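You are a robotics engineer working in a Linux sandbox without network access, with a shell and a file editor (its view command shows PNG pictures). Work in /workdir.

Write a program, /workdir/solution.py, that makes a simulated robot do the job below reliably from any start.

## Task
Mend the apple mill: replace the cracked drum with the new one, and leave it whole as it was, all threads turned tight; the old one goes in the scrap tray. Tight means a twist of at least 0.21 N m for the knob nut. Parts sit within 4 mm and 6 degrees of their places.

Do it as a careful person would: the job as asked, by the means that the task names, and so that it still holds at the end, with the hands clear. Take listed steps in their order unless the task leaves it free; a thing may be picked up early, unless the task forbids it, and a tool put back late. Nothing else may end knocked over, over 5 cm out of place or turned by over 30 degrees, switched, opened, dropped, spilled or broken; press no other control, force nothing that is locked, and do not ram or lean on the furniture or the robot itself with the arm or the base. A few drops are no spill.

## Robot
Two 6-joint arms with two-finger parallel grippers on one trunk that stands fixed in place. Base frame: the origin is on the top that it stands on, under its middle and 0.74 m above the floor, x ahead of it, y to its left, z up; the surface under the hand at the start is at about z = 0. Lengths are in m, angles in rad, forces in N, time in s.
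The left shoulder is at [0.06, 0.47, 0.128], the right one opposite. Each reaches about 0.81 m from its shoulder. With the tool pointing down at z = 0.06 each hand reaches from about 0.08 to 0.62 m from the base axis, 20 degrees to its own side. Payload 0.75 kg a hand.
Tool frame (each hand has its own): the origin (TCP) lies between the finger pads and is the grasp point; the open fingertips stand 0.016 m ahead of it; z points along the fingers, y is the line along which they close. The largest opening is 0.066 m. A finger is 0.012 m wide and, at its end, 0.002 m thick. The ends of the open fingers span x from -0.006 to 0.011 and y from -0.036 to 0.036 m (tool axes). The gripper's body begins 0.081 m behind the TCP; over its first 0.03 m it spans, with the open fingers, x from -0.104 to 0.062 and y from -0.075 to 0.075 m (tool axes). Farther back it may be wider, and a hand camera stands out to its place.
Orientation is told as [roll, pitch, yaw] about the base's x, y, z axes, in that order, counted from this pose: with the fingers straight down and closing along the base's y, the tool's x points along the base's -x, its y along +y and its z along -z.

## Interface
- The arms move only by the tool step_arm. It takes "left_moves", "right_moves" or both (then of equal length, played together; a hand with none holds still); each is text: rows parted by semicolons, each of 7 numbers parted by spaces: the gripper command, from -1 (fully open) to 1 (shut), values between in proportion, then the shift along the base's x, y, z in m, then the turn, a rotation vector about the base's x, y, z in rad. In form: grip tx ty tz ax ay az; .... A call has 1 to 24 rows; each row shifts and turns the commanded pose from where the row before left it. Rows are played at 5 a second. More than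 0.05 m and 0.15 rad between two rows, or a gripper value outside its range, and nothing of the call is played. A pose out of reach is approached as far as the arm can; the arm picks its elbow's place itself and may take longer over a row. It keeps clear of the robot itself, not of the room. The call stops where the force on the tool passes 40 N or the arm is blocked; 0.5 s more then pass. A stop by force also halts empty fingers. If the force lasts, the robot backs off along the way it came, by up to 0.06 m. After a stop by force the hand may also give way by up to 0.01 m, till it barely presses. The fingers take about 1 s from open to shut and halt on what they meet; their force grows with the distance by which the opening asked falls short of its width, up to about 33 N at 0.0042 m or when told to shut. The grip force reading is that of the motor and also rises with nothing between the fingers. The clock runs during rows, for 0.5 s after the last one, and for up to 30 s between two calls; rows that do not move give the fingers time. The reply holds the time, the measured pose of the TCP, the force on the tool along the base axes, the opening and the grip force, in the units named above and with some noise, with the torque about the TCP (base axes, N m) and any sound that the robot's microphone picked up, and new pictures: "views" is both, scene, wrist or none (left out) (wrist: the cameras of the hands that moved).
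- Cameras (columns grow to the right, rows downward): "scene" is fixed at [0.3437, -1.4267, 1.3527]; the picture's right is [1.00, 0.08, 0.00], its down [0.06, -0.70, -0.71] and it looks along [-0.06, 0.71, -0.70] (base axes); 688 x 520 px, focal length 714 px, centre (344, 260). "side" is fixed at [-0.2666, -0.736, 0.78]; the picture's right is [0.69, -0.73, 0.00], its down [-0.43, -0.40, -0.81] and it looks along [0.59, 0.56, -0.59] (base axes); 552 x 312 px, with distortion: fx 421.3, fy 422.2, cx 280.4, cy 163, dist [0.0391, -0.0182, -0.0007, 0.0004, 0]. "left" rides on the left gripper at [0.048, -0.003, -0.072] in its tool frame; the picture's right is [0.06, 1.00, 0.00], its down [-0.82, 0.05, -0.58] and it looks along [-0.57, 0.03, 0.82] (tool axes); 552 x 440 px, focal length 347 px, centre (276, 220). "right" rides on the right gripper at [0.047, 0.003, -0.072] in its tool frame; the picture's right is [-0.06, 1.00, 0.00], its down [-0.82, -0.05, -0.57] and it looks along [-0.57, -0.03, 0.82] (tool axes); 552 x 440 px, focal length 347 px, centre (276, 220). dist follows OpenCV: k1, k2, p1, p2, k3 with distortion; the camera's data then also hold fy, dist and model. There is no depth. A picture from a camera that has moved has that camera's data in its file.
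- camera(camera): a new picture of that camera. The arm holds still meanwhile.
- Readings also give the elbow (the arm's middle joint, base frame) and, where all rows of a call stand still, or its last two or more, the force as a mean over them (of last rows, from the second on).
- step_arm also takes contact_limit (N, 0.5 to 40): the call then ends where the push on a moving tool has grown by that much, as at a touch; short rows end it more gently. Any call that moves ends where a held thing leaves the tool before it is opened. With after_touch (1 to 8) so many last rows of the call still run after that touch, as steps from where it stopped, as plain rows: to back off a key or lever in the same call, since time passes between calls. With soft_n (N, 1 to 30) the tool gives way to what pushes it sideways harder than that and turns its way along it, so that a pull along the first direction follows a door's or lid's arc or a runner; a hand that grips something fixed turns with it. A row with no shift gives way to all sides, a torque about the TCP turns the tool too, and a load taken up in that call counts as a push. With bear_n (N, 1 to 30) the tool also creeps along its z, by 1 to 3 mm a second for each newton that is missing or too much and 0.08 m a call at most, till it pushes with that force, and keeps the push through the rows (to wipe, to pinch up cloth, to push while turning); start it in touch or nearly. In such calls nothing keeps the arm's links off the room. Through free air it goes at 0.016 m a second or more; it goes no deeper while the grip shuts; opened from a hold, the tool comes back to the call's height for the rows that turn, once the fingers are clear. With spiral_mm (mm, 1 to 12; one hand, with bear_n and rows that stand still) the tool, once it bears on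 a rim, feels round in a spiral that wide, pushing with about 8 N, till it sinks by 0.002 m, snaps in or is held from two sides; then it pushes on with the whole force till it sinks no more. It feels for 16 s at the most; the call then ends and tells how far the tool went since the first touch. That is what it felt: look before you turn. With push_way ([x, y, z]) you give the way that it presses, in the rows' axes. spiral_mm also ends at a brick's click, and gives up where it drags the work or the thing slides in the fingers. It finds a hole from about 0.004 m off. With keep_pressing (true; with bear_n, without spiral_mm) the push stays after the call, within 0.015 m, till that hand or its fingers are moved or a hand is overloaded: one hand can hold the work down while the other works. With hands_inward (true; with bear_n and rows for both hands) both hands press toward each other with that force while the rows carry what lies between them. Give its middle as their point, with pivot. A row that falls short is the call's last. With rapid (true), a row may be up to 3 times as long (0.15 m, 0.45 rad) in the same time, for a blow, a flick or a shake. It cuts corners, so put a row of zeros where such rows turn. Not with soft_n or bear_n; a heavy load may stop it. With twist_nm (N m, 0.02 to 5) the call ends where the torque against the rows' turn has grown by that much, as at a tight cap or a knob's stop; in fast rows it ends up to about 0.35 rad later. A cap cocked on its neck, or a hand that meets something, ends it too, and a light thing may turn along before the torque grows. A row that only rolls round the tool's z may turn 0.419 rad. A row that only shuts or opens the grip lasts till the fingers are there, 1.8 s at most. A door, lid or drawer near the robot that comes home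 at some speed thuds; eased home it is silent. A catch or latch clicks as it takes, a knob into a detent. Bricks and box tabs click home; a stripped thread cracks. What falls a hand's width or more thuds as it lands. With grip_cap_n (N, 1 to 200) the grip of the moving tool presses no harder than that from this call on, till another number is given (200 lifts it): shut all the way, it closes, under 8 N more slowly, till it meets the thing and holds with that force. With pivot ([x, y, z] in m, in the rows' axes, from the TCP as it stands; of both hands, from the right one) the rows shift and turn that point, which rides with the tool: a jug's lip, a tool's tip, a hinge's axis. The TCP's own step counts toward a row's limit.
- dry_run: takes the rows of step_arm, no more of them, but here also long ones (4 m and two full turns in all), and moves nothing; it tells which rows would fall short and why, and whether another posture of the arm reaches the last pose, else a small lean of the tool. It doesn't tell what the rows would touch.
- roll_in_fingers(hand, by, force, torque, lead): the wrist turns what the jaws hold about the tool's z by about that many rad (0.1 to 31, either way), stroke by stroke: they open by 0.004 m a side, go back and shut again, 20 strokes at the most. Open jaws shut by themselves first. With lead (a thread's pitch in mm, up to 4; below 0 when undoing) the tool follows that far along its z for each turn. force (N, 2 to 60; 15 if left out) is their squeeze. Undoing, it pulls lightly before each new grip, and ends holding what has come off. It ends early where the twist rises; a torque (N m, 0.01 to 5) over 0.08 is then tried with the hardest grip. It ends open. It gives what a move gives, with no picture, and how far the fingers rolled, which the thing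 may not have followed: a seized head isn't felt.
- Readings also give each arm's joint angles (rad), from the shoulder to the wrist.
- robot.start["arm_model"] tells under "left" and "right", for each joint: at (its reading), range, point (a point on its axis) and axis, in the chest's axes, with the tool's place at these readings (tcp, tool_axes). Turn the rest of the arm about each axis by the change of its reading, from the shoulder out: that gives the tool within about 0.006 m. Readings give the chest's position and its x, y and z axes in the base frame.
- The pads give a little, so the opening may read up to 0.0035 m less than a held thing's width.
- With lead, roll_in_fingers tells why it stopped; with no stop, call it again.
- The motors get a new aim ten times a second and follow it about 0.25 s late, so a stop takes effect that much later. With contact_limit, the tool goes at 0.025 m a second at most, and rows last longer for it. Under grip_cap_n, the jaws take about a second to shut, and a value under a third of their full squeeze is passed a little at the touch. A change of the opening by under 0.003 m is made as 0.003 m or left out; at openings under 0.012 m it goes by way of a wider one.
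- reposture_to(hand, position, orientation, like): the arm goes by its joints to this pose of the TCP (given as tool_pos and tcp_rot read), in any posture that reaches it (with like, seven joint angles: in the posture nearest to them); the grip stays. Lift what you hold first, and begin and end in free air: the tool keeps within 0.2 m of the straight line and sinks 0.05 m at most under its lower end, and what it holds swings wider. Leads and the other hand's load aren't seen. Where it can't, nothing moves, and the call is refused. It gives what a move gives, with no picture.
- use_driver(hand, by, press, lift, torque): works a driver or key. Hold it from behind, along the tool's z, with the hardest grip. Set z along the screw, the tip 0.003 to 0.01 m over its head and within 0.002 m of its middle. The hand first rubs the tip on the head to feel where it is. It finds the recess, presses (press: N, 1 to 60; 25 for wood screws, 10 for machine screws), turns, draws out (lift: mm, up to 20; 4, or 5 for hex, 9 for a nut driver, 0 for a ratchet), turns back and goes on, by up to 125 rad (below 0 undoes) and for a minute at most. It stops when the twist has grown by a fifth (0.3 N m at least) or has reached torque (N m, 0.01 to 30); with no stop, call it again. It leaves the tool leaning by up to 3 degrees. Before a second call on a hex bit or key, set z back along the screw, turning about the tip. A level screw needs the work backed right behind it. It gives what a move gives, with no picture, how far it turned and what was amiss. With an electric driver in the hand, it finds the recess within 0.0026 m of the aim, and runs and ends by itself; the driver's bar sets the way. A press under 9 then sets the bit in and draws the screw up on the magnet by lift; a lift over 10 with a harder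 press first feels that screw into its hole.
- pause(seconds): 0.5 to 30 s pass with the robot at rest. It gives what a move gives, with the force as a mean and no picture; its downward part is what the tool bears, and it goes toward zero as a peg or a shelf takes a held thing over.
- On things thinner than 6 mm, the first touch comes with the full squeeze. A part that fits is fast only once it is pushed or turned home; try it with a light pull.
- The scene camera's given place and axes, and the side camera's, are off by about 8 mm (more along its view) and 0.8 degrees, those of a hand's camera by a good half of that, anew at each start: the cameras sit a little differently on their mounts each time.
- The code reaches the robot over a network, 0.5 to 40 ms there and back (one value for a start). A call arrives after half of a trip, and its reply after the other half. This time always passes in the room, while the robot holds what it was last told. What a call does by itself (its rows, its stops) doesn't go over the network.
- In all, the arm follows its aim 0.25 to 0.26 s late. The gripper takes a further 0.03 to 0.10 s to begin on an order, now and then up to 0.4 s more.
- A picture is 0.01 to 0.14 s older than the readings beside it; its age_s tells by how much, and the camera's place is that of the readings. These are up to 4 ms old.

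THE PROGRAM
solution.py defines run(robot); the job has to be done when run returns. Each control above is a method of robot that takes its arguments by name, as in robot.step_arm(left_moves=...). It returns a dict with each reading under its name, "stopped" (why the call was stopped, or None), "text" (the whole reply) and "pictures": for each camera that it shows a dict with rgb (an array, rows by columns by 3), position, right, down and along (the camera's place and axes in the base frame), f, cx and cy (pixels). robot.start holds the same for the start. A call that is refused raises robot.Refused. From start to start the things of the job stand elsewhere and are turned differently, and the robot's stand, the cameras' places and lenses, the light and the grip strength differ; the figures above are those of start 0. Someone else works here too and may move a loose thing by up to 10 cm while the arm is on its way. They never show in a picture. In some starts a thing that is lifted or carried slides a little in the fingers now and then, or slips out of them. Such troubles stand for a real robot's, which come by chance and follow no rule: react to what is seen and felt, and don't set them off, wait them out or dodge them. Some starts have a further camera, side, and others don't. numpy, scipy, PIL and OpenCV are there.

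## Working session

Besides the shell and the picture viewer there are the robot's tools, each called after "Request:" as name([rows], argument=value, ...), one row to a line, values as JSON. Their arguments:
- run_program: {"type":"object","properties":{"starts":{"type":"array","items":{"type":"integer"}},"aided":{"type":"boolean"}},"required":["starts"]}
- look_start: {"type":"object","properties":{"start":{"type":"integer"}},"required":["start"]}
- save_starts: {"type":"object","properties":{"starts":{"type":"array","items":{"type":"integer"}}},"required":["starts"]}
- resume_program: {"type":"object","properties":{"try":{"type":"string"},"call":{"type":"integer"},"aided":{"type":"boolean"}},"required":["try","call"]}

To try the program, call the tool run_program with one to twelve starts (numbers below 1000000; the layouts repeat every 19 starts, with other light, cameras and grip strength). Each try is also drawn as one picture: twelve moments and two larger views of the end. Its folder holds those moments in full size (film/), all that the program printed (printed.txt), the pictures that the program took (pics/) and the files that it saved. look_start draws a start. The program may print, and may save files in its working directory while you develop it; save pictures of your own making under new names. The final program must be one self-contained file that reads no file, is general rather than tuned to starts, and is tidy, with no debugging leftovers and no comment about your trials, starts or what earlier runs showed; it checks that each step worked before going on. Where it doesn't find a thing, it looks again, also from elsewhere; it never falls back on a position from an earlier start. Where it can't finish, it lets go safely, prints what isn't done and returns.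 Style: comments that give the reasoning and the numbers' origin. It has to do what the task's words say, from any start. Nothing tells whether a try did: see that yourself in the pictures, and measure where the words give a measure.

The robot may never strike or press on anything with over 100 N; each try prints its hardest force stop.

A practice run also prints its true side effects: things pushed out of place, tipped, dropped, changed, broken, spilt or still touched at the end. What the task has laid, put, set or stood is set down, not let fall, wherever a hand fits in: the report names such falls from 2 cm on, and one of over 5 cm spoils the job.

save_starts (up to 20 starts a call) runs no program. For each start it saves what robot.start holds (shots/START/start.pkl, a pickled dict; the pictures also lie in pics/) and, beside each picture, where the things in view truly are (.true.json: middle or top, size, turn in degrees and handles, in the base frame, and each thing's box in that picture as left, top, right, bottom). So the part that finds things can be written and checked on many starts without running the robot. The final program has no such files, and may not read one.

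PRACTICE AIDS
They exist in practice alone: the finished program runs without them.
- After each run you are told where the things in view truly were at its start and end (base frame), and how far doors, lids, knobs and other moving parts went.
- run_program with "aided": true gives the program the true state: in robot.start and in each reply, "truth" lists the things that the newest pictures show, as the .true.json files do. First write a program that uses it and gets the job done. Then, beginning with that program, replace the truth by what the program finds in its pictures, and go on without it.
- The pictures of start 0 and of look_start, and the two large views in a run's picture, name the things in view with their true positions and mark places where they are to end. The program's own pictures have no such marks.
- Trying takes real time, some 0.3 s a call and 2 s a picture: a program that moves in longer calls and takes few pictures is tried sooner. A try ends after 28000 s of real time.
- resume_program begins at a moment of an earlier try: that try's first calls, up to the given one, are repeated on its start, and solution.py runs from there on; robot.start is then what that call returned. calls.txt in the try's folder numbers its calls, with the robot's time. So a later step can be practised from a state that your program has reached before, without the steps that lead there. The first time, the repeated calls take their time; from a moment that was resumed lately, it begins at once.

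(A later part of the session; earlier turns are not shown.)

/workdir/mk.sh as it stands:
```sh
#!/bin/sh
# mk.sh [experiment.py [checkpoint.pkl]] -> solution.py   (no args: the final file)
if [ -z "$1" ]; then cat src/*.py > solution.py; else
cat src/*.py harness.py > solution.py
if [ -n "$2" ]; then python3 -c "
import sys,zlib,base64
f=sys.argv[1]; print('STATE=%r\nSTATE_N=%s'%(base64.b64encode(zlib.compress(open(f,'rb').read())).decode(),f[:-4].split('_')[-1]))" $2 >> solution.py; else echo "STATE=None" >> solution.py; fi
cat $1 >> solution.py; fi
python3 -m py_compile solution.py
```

```bash
cd /workdir && cat src/f_watch.py
```

```text
# ------------------------------------------------------------------ finding and following things

# How far a thing is usually off where it should be: in its seat, by the play there; on the
# table, by how it was let go; in the hand (tool axes), by what flat pads leave free.
SEATED = spread(0.5, 0.4)
LYING = spread((2.5, 2.5, 1), (0.4, 0.4, 3))
IN_HAND = spread((1, 0.5, 1), (1, 2, 0.7))
# A part that is truly there has an edge along about two thirds of its outline.  A fit that may
# roam finds chance edges along up to half of it, and so has to be better.
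LEAST_MERIT, LEAST_ROAMING_MERIT = 0.42, 0.53


class Lost(Trouble):
    """A thing that is not where it was; it is marked to be searched for."""

    def __init__(self, thing):
        super().__init__(f"the {thing.name} is not where it was")
        thing.lost = True


class Watcher(Bench):
    """Keeps what is known of the things true to the pictures."""

    def sight_mill(self, arm, view, doubted=None):
        """Corrects what the arm believes of itself, and with it the view's camera."""
        firm = [self.frame] + [part for part in (*self.caps, self.hopper) if part is not doubted and self.is_home(part)]
        seen = locate(view, joined(firm), SAME, 2 * view.doubt_at(SAME), self.bodies(firm))
        if seen.share < 0.5 or seen.count < 25:
            return False
        arm.learn(view, seen)
        view.doubt = carried(seen.cov, SAME, view.camera)
        return True

    def is_home(self, thing):
        """Is it in its seat in the mill, with some of the task's 4 mm and 6 degrees to spare?"""
        if thing.holder or not self.in_mill(thing):
            return False
        seat = thing.place.seat
        shift, twist = change_to(thing.pose, seat).reshape(2, 3)
        axis = seat[:3, :3] @ thing.kind.axis
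        if not axis.any():
            return np.linalg.norm(shift) < 3.3 and np.linalg.norm(twist) < 4 * DEG
        return np.linalg.norm(shift) < 3.3 and thing.pose[:3, :3] @ thing.kind.axis @ axis > np.cos(4 * DEG)

    def expected(self, view, thing):
        """Where a thing should show in a view, how far it may be off in the usual way, and how
        much farther after a slide or a push."""
        if thing.holder:
            where = thing.holder.tool @ thing.gripped
            cov = carried(IN_HAND, thing.holder.tool, where)
            more = 15 * cov + spread(2, 1)
        elif self.is_home(thing):
            # Only its slide along its axis and its roll are kept from the last look.
            seat = thing.place.seat
            axis = seat[:3, :3] @ thing.kind.axis
            where = nudged(seat, (change_to(thing.pose, seat).reshape(2, 3) @ np.outer(axis, axis)).ravel())
            cov, more = SEATED + view.doubt_at(where), spread(4, 3)
        else:
            # The table tells a thing's tilt better than a picture does, unless it lies on something else.
            where = thing.kind.levelled(thing.pose) if thing.kind.ways else flattened(thing.pose)
            tilt = 3 if where is thing.pose else 0.3
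            cov, more = LYING + view.doubt_at(where), spread((10, 10, 3), (tilt, tilt, 10))
        axis = where[:3, :3] @ thing.kind.axis
        free = np.kron(np.diag([1.0, 4 * DEG]) ** 2, np.outer(axis, axis))
        return where, cov + free, more + 15 * free

    def follow(self, view, thing, doubting=False):
        """Fits a thing where it should be, and again with room for a slide or a push, which is
        believed only if it fits clearly better.  What is home in the mill stays there, and is
        doubted only on request.  Tells whether the thing was seen."""
        (where, cov, more), shape, others = self.expected(view, thing), thing.kind.shape, self.bodies([thing])
        spins, home = [SAME] if thing.sure else thing.kind.spins, self.is_home(thing)
        telltale = None if thing.sure else thing.kind.telltale

        def worth(fit):
            return fit.merit + (0.5 * locate(view, telltale, fit.pose, fit.cov, [*others, (shape, fit.pose)]).merit if telltale else 0)

        seen = usual = max((locate(view, shape, where @ spin, cov, others) for spin in spins), key=worth)
        if doubting or not home:
            unusual = locate(view, shape, where if thing.sure else usual.pose, cov + more, others)
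            if unusual.merit > max(usual.merit + (0.15 if home else 0.08), LEAST_ROAMING_MERIT):
                seen = unusual
        if seen.merit < LEAST_MERIT:
            return False
        found = min((seen.pose @ twin for twin in thing.kind.twins), key=lambda alike: apart(alike, where)[1])
        thing.pose = inv(thing.holder.tool) @ found if thing.holder else found
        if thing.holder and (seen is not usual or not thing.sure):
            thing.gripped = thing.pose
        thing.sure, thing.lost = True, False
        return True

    def watch(self, arm, thing):
        """One look for all that a step depends on: the mill, what the hand holds, and the thing
        that it goes to.  What sits in the mill may be too hidden to be seen; a loose thing has to show."""
        view = arm.look()
        if self.in_mill(thing):
            self.sight_mill(arm, view)
        if arm.held and not self.follow(view, arm.held):
            arm.held.lost = True
        if thing not in (None, self.frame) and not self.follow(view, thing) and not (self.is_home(thing) or thing.faint):
            raise Lost(thing)
        return view

    def watch_table(self, arm, spot):
        """Sees that nothing has been moved to where the held part is to stand."""
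        view, thing = self.watch(arm, None), arm.held
        reach = np.linalg.norm((apply(spot, thing.kind.shape.corners) - spot[:3, 3])[:, :2], axis=1).max() + 20
        cells = np.mgrid[-reach:reach:3, -reach:reach:3, 0:1].T[0]
        points = (cells + spot[:3, 3] * (1, 1, 0)).reshape(-1, 3)
        pixels = view.project(points)[0]
        strange = (sample(view.looks[OTHER], pixels[None])[0] < 128) & view.shows(pixels) & np.isinf(view.cast(pixels, self.bodies())[0])
        strange = strange.reshape(cells.shape[:2]) & (np.linalg.norm(cells, axis=2) < reach)
        # A known thing may show a few mm beside its place; the smallest part leaves 15 cells after that is pared off.
        if cv2.erode(np.uint8(strange), None).sum() > 10:
            self.shunned = np.vstack([self.shunned, points[strange.ravel()]])
            raise Stopped(f"something lies where the {thing.name} was to stand")

    def vantages(self, thing, guess, nearest):
        """Poses from which a hand has a good view of a thing at a guessed pose, each from
        another side.  A hand that holds something looks past it."""
        shape, points = thing.kind.shape, self.obstacles([arm.held for arm in self.arms])
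        # What has to show is its skin, and its outermost corners whichever way round it lies.
        corners = np.vstack([apply(spin, shape.corners) for spin in thing.kind.spins])
        outermost = corners[(corners @ np.mgrid[-1:2, -1:2, -1:2].reshape(3, -1)).argmax(0)]
        marks = apply(guess, np.vstack([shape.skin[0][::len(shape.skin[0]) // 30], outermost]))
        target, options = (marks.min(0) + marks.max(0)) / 2, []
        for arm, heading, slant in itertools.product(self.arms, range(0, 360, 30), (10, 30, 45)):
            for aside, farther in itertools.product((-24, 24) if arm.held else (0,), (0, 50, 110)):
                tool = looking(target, nearest + farther, heading, slant, aside)
                if np.isfinite(arm.effort(tool)) and self.clearance(points, arm, tool, arm.opening, arm.held) > 25:
                    camera = tool @ arm.mount
                    eye, (right, down, along) = camera[:3, 3], apply(inv(camera), marks).T
                    # The picture's borders, and the open fingers in its lower corners.
                    cut = (abs(right) > np.where(down > -0.2 * along, 0.27, 0.75) * along) | (down < -0.6 * along)
                    hidden = np.any([cut] + [other.cast(apply(inv(where), eye), (marks - eye) @ where[:3, :3])[0] < 0.98
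                                             for other, where in self.bodies([thing, arm.held])], 0)
                    # A view from straight above tells little of a thing's height.
                    cost = arm.effort(tool) + 20 * hidden.mean() + farther / 50 + (slant < 20) + apart(tool, arm.tool)[0] / 300
                    options.append((cost, arm, heading, tool))
                    if not cut.any():
                        break
        used = []
        for _, arm, heading, tool in sorted(options, key=lambda option: option[0]):
            if all(abs(wrapped(heading - other, 360)) > 50 for other in used) and self.route(arm, tool):
                used.append(heading)
                yield arm, tool

    def sees(self, arm, thing):
        """A look with no trust in where a thing was put."""
        view = arm.look()
        if self.in_mill(thing):
            self.sight_mill(arm, view, thing)
        if not self.follow(view, thing, doubting=True):
            return False
        thing.place = thing.place_at(thing.pose)
        return True

    def inspect(self, thing):
        """A close look, which also tells which way round a thing lies."""
        for arm, tool in itertools.islice(self.vantages(thing, thing.pose, 110 + 1.4 * thing.kind.shape.radius), 2):
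            self.travel(arm, tool)
            if self.sees(arm, thing):
                return
        raise Lost(thing)

    @staticmethod
    def best_fit(shape, guesses, views, others, fallen=False):
        """Of some rough poses, the one that comes to fit the views best; None if none fits them.
        Less is known of a fallen part's height and tilt, and less is asked of it, as a close look follows."""
        best, most, level = (None, LEAST_MERIT - 0.05, 7) if fallen else (None, LEAST_MERIT, 3)
        for where in guesses:
            # A guess is good to a few cells of the chart that it was taken from.
            cov, seen = spread([max(shape.radius / 12, 5)] * 2 + [level], (level, level, 7)), []
            # Each view starts from what the one before it found, so they have to agree.
            for view in sorted(views, key=lambda view: -len(Outline(view, shape, where, others).points))[:3]:
                seen.append(locate(view, shape, where, cov + view.doubt_at(where), others))
                if seen[-1].merit > LEAST_MERIT:
                    where, cov = seen[-1].pose, seen[-1].cov + view.doubt_at(where) + SEATED
            merit = np.average([fit.merit for fit in seen], weights=[fit.count / max(fit.share, 0.01) + 1 for fit in seen])
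            if merit > most and not is_buried(shape, where, others):
                best, most = where, merit
        return best

    def find(self, thing, views, middle, radius, below=()):
        """Looks for a thing on the table within `radius` of `middle`.  One that may have fallen is
        also looked for at the poses `below` its last one, and lying any way up."""
        shape, others = thing.kind.shape, self.bodies([thing])
        guesses = likely_poses(views, shape, thing.kind.rests, middle, radius, others, 6)
        if below:
            guesses += below + tumbled_poses(views, shape, middle, radius, others, 6)
        found = self.best_fit(shape, guesses, views, others, bool(below))
        if found is None:
            return False
        if thing.pose is not None:
            found = min((found @ alike for alike in thing.kind.alikes), key=lambda where: apart(where, thing.pose)[1])
        thing.pose = found if thing.kind.ways else flattened(found)
        thing.place, thing.sure, thing.lost = thing.place_at(found), False, False
        return True

    def search(self, thing):
        """Looks for a thing that was moved or has fallen: round its last place first, from side
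        after side, and then all over the table."""
        last, place, views = thing.pose, thing.place, []

        def turns_up(*region):
            if self.find(thing, views, *region):
                with suppress(Lost):
                    self.inspect(thing)
            if thing.sure:
                thing.faint = apart(thing.pose, last)[0] < 8
            else:
                thing.pose, thing.place, thing.lost = last, place, True
            return thing.sure

        # What fell may have stayed on anything below where it was.
        thing.sure, height = False, apply(last, thing.kind.shape.corners)[:, 2].min()
        below = [shifted(last, -fall * Z) for fall in np.arange(0, max(height - 5, 1), 10)]
        for arm, tool in self.vantages(thing, below[len(below) // 2], 280 + thing.kind.shape.radius):
            self.travel(arm, tool)
            views.append(arm.look())
            if len(views) > 1 and turns_up(last[:3, 3] * (1, 1, 0), 170, below):
                return
        views += [view for arm in self.arms for turn_by in (0, 50) for view in self.sweep(arm, turn_by)]
        if not turns_up(apply(self.trunk.pose, 300 * X), 500):
            self.patience -= PATIENCE // 4
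            raise Trouble(f"the {thing.name} is nowhere to be seen")

    def make_sure(self, thing):
        """Learns where a thing is: by a close look, and if that misses it by a search."""
        if not thing.lost:
            with suppress(Lost):
                return self.inspect(thing)
        if thing.place and not self.in_mill(thing):
            # It has most likely gone along with what it sits in.
            self.make_sure(thing.place.host)
        self.search(thing)

    def near_hands(self):
        """The low loose things that a push of 10 cm could have brought into a hand's way."""
        return [thing for thing in (*self.parts, self.new_drum, self.block, self.stand)
                if not (thing.holder or thing.place or thing.pose is None)
                and any(np.linalg.norm((thing.pose - arm.tool)[:2, 3]) < 170 + thing.kind.shape.radius for arm in self.arms)]

    # -- the first look round

    def find_mill(self):
        """Puts the robot roughly into the mill's frame, by the fixed cameras; if they fail, again
        with the arms out of their way, and last by the hands' own."""
        mill, robot = joined([self.frame, *self.parts]), [(ROBOT, SAME)]
        pictures = {name: picture for name, picture in self.robot.start["pictures"].items() if name in ("scene", "side")}
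        for attempt in range(3):
            views = [View(picture, View(picture).table_tint()) for picture in pictures.values()]
            if attempt == 2:
                views = [view for arm in self.arms for view in self.sweep(arm, 0)]
            guesses = likely_poses(views, mill, [SAME], (300, 0), 450, robot, 6)
            found = self.best_fit(mill, [guess @ side for guess in guesses for side in turns(Z, 90)], views, robot)
            if found is not None:
                self.trunk.pose = inv(flattened(found))
                return
            for arm in self.arms:
                arm.slide(self.aside(arm), 25)
            pictures = {name: self.robot.camera(camera=name)["pictures"][name] for name in pictures}
        raise Trouble("the mill is nowhere to be seen")

    def glance(self, arm, target, distance, heading, slant):
        """A view from high up, with the heading counted in the robot's frame."""
        self.travel(arm, arm.within_reach(looking(target, distance, heading + yaw_of(self.trunk.pose) / DEG, slant)))
        view = arm.look()
        arm.tint = arm.tint + 0.3 * view.table_tint(self.trunk.pose)
        return view

    def calibrate(self, arm):
        """Views of the mill from several sides, till three in a row agree."""
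        arm.begin(self.trunk.pose)
        views, agreed = [], 0
        for heading, slant in ((90, 25), (45, 30), (130, 30), (70, 12), (110, 35), (20, 25), (150, 15), (90, 35)):
            views.append(self.glance(arm, 70 * Z, 390, -arm.side * heading, slant))
            if not arm.mount_mark:
                arm.seat_camera()
                arm.place_camera(views[-1])
            agreed = agreed + 1 if self.sight_mill(arm, views[-1]) else 0
            if agreed == 3:
                return views
            if not agreed:
                arm.begin(self.trunk.pose)
        raise Trouble(f"the {arm.name} hand's camera does not make out the mill")

    def sweep(self, arm, turn_by):
        """Views that together cover an arm's half of the table."""
        return [self.glance(arm, apply(self.trunk.pose, (x, arm.side * y, 0)), 470, arm.side * (heading + turn_by), slant)
                for x, y, heading, slant in ((470, 260, 0, 30), (300, 260, 0, 15), (110, 200, -150, 25))]

    def survey(self):
        self.find_mill()
        for arm in self.arms:
            arm.begin(self.trunk.pose)
            arm.anchor()
        for _ in range(2):
            views = {arm: self.calibrate(arm) + self.sweep(arm, 0) for arm in self.arms}
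            # But for its wheel, which an arm may have hidden so far, the mill is the same from both ends.
            if any(locate(view, WHEEL, *self.expected(view, self.wheel)[:2], self.bodies([self.wheel])).merit > LEAST_MERIT
                   for view in sum(views.values(), [])):
                break
            self.trunk.pose = turned(Z, 180) @ self.trunk.pose
        else:
            raise Trouble("the mill's handwheel is nowhere to be seen")
        # By now both shoulders are known to a few mm, and the trunk stands between them.
        left, right = (apply(arm.base, arm.shoulder) for arm in self.arms)
        facing = turned(Z, np.arctan2(right[0] - left[0], left[1] - right[1]) / DEG)
        self.trunk.pose = pose((left + right) / 2 * (1, 1, 0)) @ facing @ pose(-self.arms[0].shoulder * X)
        for turn_by in (50, None):
            for arm in self.arms:
                for view in views[arm]:
                    arm.place_camera(view)
            for thing in self.loose:
                if thing.pose is None:
                    self.find(thing, sum(views.values(), []), apply(self.trunk.pose, 300 * X), 500)
            if turn_by is None or all(thing.pose is not None for thing in self.loose):
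                break
            for arm in self.arms:
                views[arm] += self.sweep(arm, turn_by)
        for thing in (self.tray, self.new_drum):
            if thing.pose is None:
                raise Trouble(f"the {thing.name} is nowhere to be seen")
```

```bash
cd /workdir && cat src/g_work.py
```

```text
# ------------------------------------------------------------------ handling

PITCH = 1.25          # of the studs' thread, by how far a nut rises in a turn
THREAD = 8.0          # how far a nut rises before it is free
STROKE = 2.75         # the wrist rolls so far to either side: seven of the head's eight lobes in all
# The task asks for 0.21 N m.  The reading holds up to 0.1 N m of the wrist's own friction, and the
# lobes begin to slip in the fingers from about 0.4 N m on.
TIGHT = 0.42
# Where a part is tried next if it does not go in: the same spot once more, then round about it.
FEELING = [(0, 0)] * 2 + [(size * np.cos(angle), size * np.sin(angle)) for size in (1.0, 1.9)
                          for angle in np.array([0, 180, 90, 270, 45, 225, 135, 315]) * DEG]


class Mechanic(Watcher):
    """Takes parts out of their places and puts them into others."""

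    # -- taking

    def pick(self, thing, move):
        arm, grasp, thing.grasp = move.arm, move.grasp, move.grasp
        thing.tried.append(grasp)
        self.travel(arm, arm.within_reach(thing.pose @ grasp.tool @ pose(-HOVER * Z)))
        self.watch(arm, thing)
        arm.open_to(grasp.opening)
        arm.slide(arm.within_reach(thing.pose @ grasp.tool @ pose(-16 * Z)), 7)
        self.watch(arm, thing)
        if thing in self.nuts and thing.place:
            self.unscrew(arm, thing)
        else:
            tool = thing.pose @ grasp.tool
            arm.slide(tool, 4)
            arm.settle(tool, tool[:3, 2], 0.7)
            # The pads centre the part between them; the rest of the hand's miss stays.
            miss = (inv(arm.tool) @ tool)[:3, 3] * (1, 0, 1)
            self.close_on(arm, thing)
            self.hold(arm, thing, pose(miss) @ inv(grasp.tool))
        self.withdraw(arm)

    @staticmethod
    def close_on(arm, thing, force=200):
        arm.open_to(0, grip_cap_n=force)
        if abs(arm.opening - thing.grasp.width) > 2.5 + 0.04 * thing.grasp.width:
            found, thing.sure = arm.opening, False
            arm.open_to(thing.grasp.opening)
            raise Trouble(f"the fingers closed to {found:.0f} mm, which is not the {thing.name}'s width")

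    @staticmethod
    def hold(arm, thing, gripped):
        arm.held, thing.holder, thing.pose, thing.gripped = thing, arm, gripped, gripped

    def withdraw(self, arm):
        """Draws the held part straight out of its place, or lifts it off the table.  One that
        jams is let go, so that it can settle and be taken anew."""
        thing, place = arm.held, arm.held.place
        if place is None:
            return arm.slide(arm.within_reach(shifted(arm.tool, 20 * Z)), 4, free=False)

        def left():
            return place.depth + (thing.where - place.seat)[:3, 3] @ place.inward

        # Each mm that the hand stays behind its aim pulls with 3 N more.
        for beyond in (7, 12):
            with suppress(Stopped):
                arm.slide(arm.within_reach(shifted(arm.tool, -max(left() + beyond, 0) * place.inward)), 4, free=False)
            if left() < -1:
                thing.place = None
                return
        self.let_go(arm)
        thing.sure = False
        raise Trouble(f"the {thing.name} does not come free")

    def rake(self, thing):
        arm, tool, way = self.raking(thing)
        self.travel(arm, tool @ pose(-HOVER * Z))
        planned = thing.pose
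        self.watch(arm, thing)
        tool, thing.lost = shifted(tool, (thing.pose - planned)[:3, 3]), True
        arm.open_to(0)
        arm.slide(shifted(tool, 8 * Z), 6)
        for goal in (tool, shifted(tool, RAKE * way)):
            arm.slide(goal, 3, free=False)

    # -- putting

    def put(self, thing, move):
        arm, place = move.arm, move.place
        thing.pose, thing.gripped = thing.pose @ inv(move.twin), thing.gripped @ inv(move.twin)
        planned, first = thing.pose, place.origin @ move.local

        def goal(back=0.0, aside=0.0):
            where = place.origin @ move.local
            return pose(where[:3, 3] + aside - back * place.inward, (where if place.turning else first)[:3, :3])

        if place.host is None:
            thing.spot = first
            self.travel(arm, arm.within_reach(goal(CROSSING) @ inv(thing.pose)))
            self.watch_table(arm, first)
        self.travel(arm, arm.within_reach(goal(place.depth + 25) @ inv(thing.pose)))
        self.watch(arm, place.host)
        if planned[2, :3] @ thing.pose[2, :3] < np.cos(10 * DEG) or np.isinf(place.effort(arm, goal() @ inv(thing.pose))):
            raise Trouble(f"the {thing.name} has shifted in the fingers")
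        if thing in self.nuts and place.host:
            self.start_thread(arm, place, goal)
            self.screw(arm, thing)
        else:
            (self.set_down if place.tip is None else self.insert)(arm, place, goal)
            self.let_go(arm)
        self.back_off(arm)
        self.check(arm, thing, place)

    def line_up(self, arm, place, goal, back, aside):
        """Holds the part's tip before its seat until a look finds it there."""
        thing = arm.held

        def tool():
            return arm.within_reach(goal(back, aside) @ inv(thing.pose))

        for _ in range(3):
            if apart(tool(), arm.tool)[0] > 5:
                arm.slide(tool(), 4)
            arm.settle(tool(), place.inward, 0.35, apply(thing.pose, place.tip))
            self.watch(arm, place.host)
            miss = apply(thing.where - goal(back, aside), place.tip)
            if np.linalg.norm(np.cross(miss, place.inward)) < 0.5 and apart(tool(), arm.tool)[1] < 1.5:
                break
        thing.place = place

    def set_down(self, arm, place, goal):
        """Lowers the held part until the hand stays behind its aim.  Heights are known to a few mm, so
        a hand that still follows 12 mm lower has a part that swivels in its fingers, and goes no farther."""
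        thing = arm.held
        thing.place = place if place.host else None
        arm.slide(goal(10) @ inv(thing.pose), 4)
        if thing is self.wheel:
            # It stands on a narrow rim and tips from 5 degrees on.
            self.watch(arm, place.host)
            arm.settle(goal(10) @ inv(thing.pose), place.inward, 2)
        for back in range(4, -13, -4):
            tool = goal(back) @ inv(thing.pose)
            arm.slide(tool, 2, free=False)
            if (tool - arm.tool)[:3, 3] @ place.inward > 3:
                return

    def insert(self, arm, place, goal):
        """Pushes the held part home in short steps with a look after each: a part that catches
        gives way in the fingers long before the soft arm feels it."""
        thing, level = arm.held, place.depth
        for aside in FEELING @ np.linalg.svd([place.inward])[2][1:]:
            if level > place.depth - 3:
                self.line_up(arm, place, goal, place.depth + 4, aside)
            else:
                arm.slide(goal(level + 4, aside) @ inv(thing.pose), 2, free=False)
            for back in (*np.arange(level - 6, 3, -9), -place.push):
                arm.slide(goal(back, aside) @ inv(thing.pose), 2, free=False)
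                self.watch(arm, place.host)
                level = apply(goal() - thing.where, place.tip) @ place.inward
                if level > max(back + 3.5, 2.2):
                    break
            else:
                return
            level = min(level, place.depth)
        # It may not sit in the fingers as it seems to, so it is looked at afresh and gripped anew.
        thing.sure, thing.lost = False, True
        raise Trouble(f"the {thing.name} does not go in")

    @staticmethod
    def let_go(arm):
        thing = arm.held
        thing.pose, thing.holder, arm.held = thing.where, None, None
        # Easing the push first keeps the hand from springing at the part as it opens.
        arm.follow([arm.q], 2, free=False)
        arm.open_to(thing.grasp.opening)

    @staticmethod
    def back_off(arm):
        arm.slide(arm.within_reach(arm.tool @ pose(-HOVER * Z)), 7)
        arm.open_to(WIDEST)

    def check(self, arm, thing, place):
        """Sees that a part has stayed where it was put.  If it does not seem so, a look from
        elsewhere is to decide.  A nut that was felt to come tight need not show."""
        left = thing.pose, thing.place
        if not self.sees(arm, thing):
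            thing.sure = thing.tight
        elif place.host and not self.has_arrived(thing, place):
            (thing.pose, thing.place), thing.sure = left, False
        elif thing.kind.telltale:
            # Which way round the new drum lies is seen to once more before the caps shut it in.
            thing.sure = False

    # -- the knob nuts

    @staticmethod
    def roll(arm, angle, lead=0.0, step=0.39, **options):
        """Rolls the wrist, clockwise from above, and goes down by `lead` mm a turn."""
        change = arm.joints_for(shifted(arm.tool, -lead * angle / (2 * np.pi) * Z)) - arm.joints_for(arm.tool)
        change[5] = -arm.side * angle
        arm.play([arm.aim + change * share for share in np.linspace(0, 1, 1 + int(np.ceil(abs(angle) / step)))[1:]], **options)

    def grip_nut(self, arm, nut, rise, roll, force=200):
        """Winds the open fingers back to `roll` and shuts them on a nut that stands `rise` above its seat.
        The height is reckoned and not taken from the hand, which would creep down on the hopper."""
        nut.pose, nut.sure, nut.tight = shifted(nut.place.seat, rise * Z), False, False
        self.roll(arm, roll + arm.side * arm.aim[5])
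        tool = above(nut.pose[:3, 3] + NUT_GRIP * Z)
        tool = tool @ turned(Z, (roll + arm.side * arm.joints_for(tool)[5]) / DEG)
        if apart(tool, arm.tool)[0] > 6:
            arm.slide(tool, 4)
        arm.settle(tool, -Z, 1.2, tries=3)
        self.close_on(arm, nut, force)

    @staticmethod
    def comes_off(arm):
        """A light pull: 6 mm of aim are about 20 N.  A free nut follows by half of that at least, the
        rest being the arm's friction; one in its thread hardly gives, and the hand goes back."""
        aim, height = arm.aim, arm.tool[2, 3]
        arm.slide(shifted(arm.tool, 6 * Z), 4, free=False)
        if arm.tool[2, 3] - height > 1.5:
            return True
        arm.play([aim])
        return False

    def unscrew(self, arm, nut):
        rise = float(np.clip((nut.pose - nut.place.seat)[2, 3], 0, THREAD))
        for _ in range(14):
            self.grip_nut(arm, nut, rise, STROKE)
            self.roll(arm, -2 * STROKE, PITCH)
            rise = min(rise + PITCH * STROKE / np.pi, THREAD)
            if self.comes_off(arm):
                return self.hold(arm, nut, inv(nut.grasp.tool))
            arm.open_to(42)
        raise Trouble("a knob nut does not come off")

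    def start_thread(self, arm, place, goal):
        """Sets the held nut on its stud and turns it until it holds against a pull."""
        nut = arm.held
        self.roll(arm, -STROKE + arm.side * arm.aim[5])
        for aside in FEELING[:10] @ np.eye(3)[:2]:
            yaw = turned(Z, yaw_of(nut.where) / DEG)
            self.line_up(arm, place, lambda *where: goal(*where) @ yaw, place.depth + 5, aside)
            tool = arm.within_reach(goal(THREAD - 2.5, aside) @ yaw @ inv(nut.pose))
            arm.slide(tool, 2, free=False)
            # With its foot on the stud, a nut that sits askew swivels straight in the fingers.
            arm.slide(nudged(tool, np.r_[(goal(0, aside) - tool)[:2, 3], 0, swing(tool[:3, 2], -Z)]), 2, free=False)
            self.roll(arm, 2 * STROKE, PITCH)
            if not self.comes_off(arm):
                return self.let_go(arm)
            self.roll(arm, -2 * STROKE)
        raise Trouble("a knob nut does not take the thread")

    def screw(self, arm, nut):
        """Runs a nut down with a light grip until it bears, then tightens it with the full one."""
        rise = THREAD - PITCH * STROKE / np.pi
        for _ in range(12):
            self.grip_nut(arm, nut, rise, -STROKE, 15)
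            try:
                self.roll(arm, 2 * STROKE, PITCH, 0.39 if rise > 2.5 else 0.23, twist_nm=0.15)
            except Stopped:
                arm.open_to(42)
                self.tighten(arm, nut, rise)
            arm.open_to(42)
            if nut.tight:
                return
            rise = max(rise - PITCH * STROKE / np.pi, 0)
        raise Trouble("a knob nut does not come tight")

    def tighten(self, arm, nut, rise):
        """The wrist's motor gives 9 N m for each rad that it is kept from its aim, so steps of
        0.012 rad raise the twist by 0.1 N m at most."""
        self.grip_nut(arm, nut, rise, 0)
        for _ in range(60):
            self.roll(arm, 0.012 if arm.torque[2] > 0.12 else 0.03)
            if arm.torque[2] > TIGHT:
                nut.pose, nut.tight = nut.place.seat, True
                return self.roll(arm, -0.03)

    # -- whole moves

    def has_arrived(self, thing, place):
        if thing.holder or thing.place is not (place if place.host else None):
            return False
        if place.host is None:
            # A part that has fallen may lie in the way of the next one, even if it stands upright.
            near = thing.spot is not None and apart(thing.pose, thing.spot)[0] < 25
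            return near and np.linalg.norm(thing.kind.tilt(thing.pose, -Z)) < 10 * DEG
        return not self.in_mill(thing) or self.is_home(thing) and (thing.tight or thing not in self.nuts)

    def clear_hands(self):
        """Gets the hands out of whatever a move that failed has left them in."""
        for arm in self.arms:
            if arm.has_dropped():
                arm.held.lost = True
                self.let_go(arm)
            elif arm.held and arm.held.place:
                self.withdraw(arm)
            elif not arm.held and arm.grip == 1:
                arm.open_to(arm.opening + 12)
            if not arm.held and arm.grip > -1:
                self.back_off(arm)

    def unblock(self, thing, by, waiting):
        """Takes away the part that is in the way, or else drags the blocked one into the open."""
        thing.sure = False
        if by and by not in waiting:
            self.bring(by, TABLE_TOP, (*waiting, thing))
        elif not self.in_mill(thing):
            self.rake(thing)

    def bring(self, thing, place, waiting=()):
        """Gets a part from wherever it is to a place.  After a trouble it begins again from what it then sees.
        `waiting` are the parts in whose way this one lies."""
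        suspects = []
        if place.host and place not in thing.places:
            thing.places.append(place)
        for _ in range(20):
            if self.patience <= 0:
                break
            try:
                self.clear_hands()
                for needed in (place.host, thing):
                    if needed and not needed.holder and (needed.lost or not needed.sure):
                        self.make_sure(needed)
                while suspects:
                    with suppress(Trouble):
                        self.make_sure(suspects.pop())
                if self.has_arrived(thing, place):
                    return thing.tried.clear()
                if not thing.holder:
                    self.pick(thing, self.plan(thing, place))
                self.put(thing, self.plan(thing, place))
            except Trouble as trouble:
                print(f"Trying again: {trouble}.")
                self.patience -= 1
                if isinstance(trouble, Blocked):
                    with suppress(Trouble):
                        self.unblock(thing, trouble.by, waiting)
                # What stopped a hand may be a thing that someone has moved; a part that fell or was dragged may have hit one.
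                if isinstance(trouble, (Stopped, Blocked)) or any(arm.has_dropped() for arm in self.arms):
                    suspects = [other for other in self.near_hands() if other is not thing]
        raise Trouble(f"the {thing.name} could not be put in its place")

    def steps(self):
        """The leaflet's order backwards, and then forwards with the new drum."""
        return [*((part, TABLE_TOP) for part in (*self.nuts, self.hopper, self.wheel, self.ring, *self.caps)),
                (self.old_drum, self.scrap), (self.new_drum, self.old_drum.place),
                *((cap, cap.place) for cap in self.caps),
                *((part, replace(part.place, host=self.new_drum)) for part in (self.ring, self.wheel)),
                *((part, part.place) for part in (self.hopper, *self.nuts))]

    def stand_clear(self):
        """Sets down anything that is still held, at worst just where the hand is, and takes the hands away."""
        with suppress(Trouble):
            self.clear_hands()
        for arm in self.arms:
            with suppress(Trouble):
                if arm.held:
                    self.put(arm.held, self.plan(arm.held, TABLE_TOP))
            with suppress(Trouble):
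                if arm.held:
                    arm.follow(arm.line(shifted(arm.tool, -(lowest_point(arm, arm.tool) + 5) * Z)), 4, free=False, contact_limit=15)
            with suppress(Trouble):
                if arm.held:
                    self.let_go(arm)
                self.clear_hands()
                self.rest(arm)


def run(robot):
    mechanic = Mechanic(robot)
    steps = mechanic.steps()
    try:
        mechanic.survey()
        while steps:
            mechanic.bring(*steps[0])
            del steps[0]
        # The cracked drum is the one thing that has lain loose since it was put in its place.
        steps, mechanic.old_drum.sure = [(mechanic.old_drum, mechanic.scrap)], False
        mechanic.bring(*steps[0])
        print("The mill is mended, and the cracked drum lies in the scrap tray.")
    except Trouble as trouble:
        print(f"Giving up: {trouble}.  Not done:")
        for thing, place in steps:
            print(f"  the {thing.name} to the {place.host.name if place.host else 'table'}")
    mechanic.stand_clear()
```

```bash
cd /workdir && ./mk.sh && cp solution.py solution_048.py && rm -rf src_048 && cp -r src src_048 && grep -n "open(\|pickle\|truth\|harness" solution.py | head; df -h /workdir | tail -1; free -m | head -2
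```

```text
/dev/vda        252G  6.8G   75G   9% /
               total        used        free      shared  buff/cache   available
Mem:            3984         360        3624          13         248        3624
```

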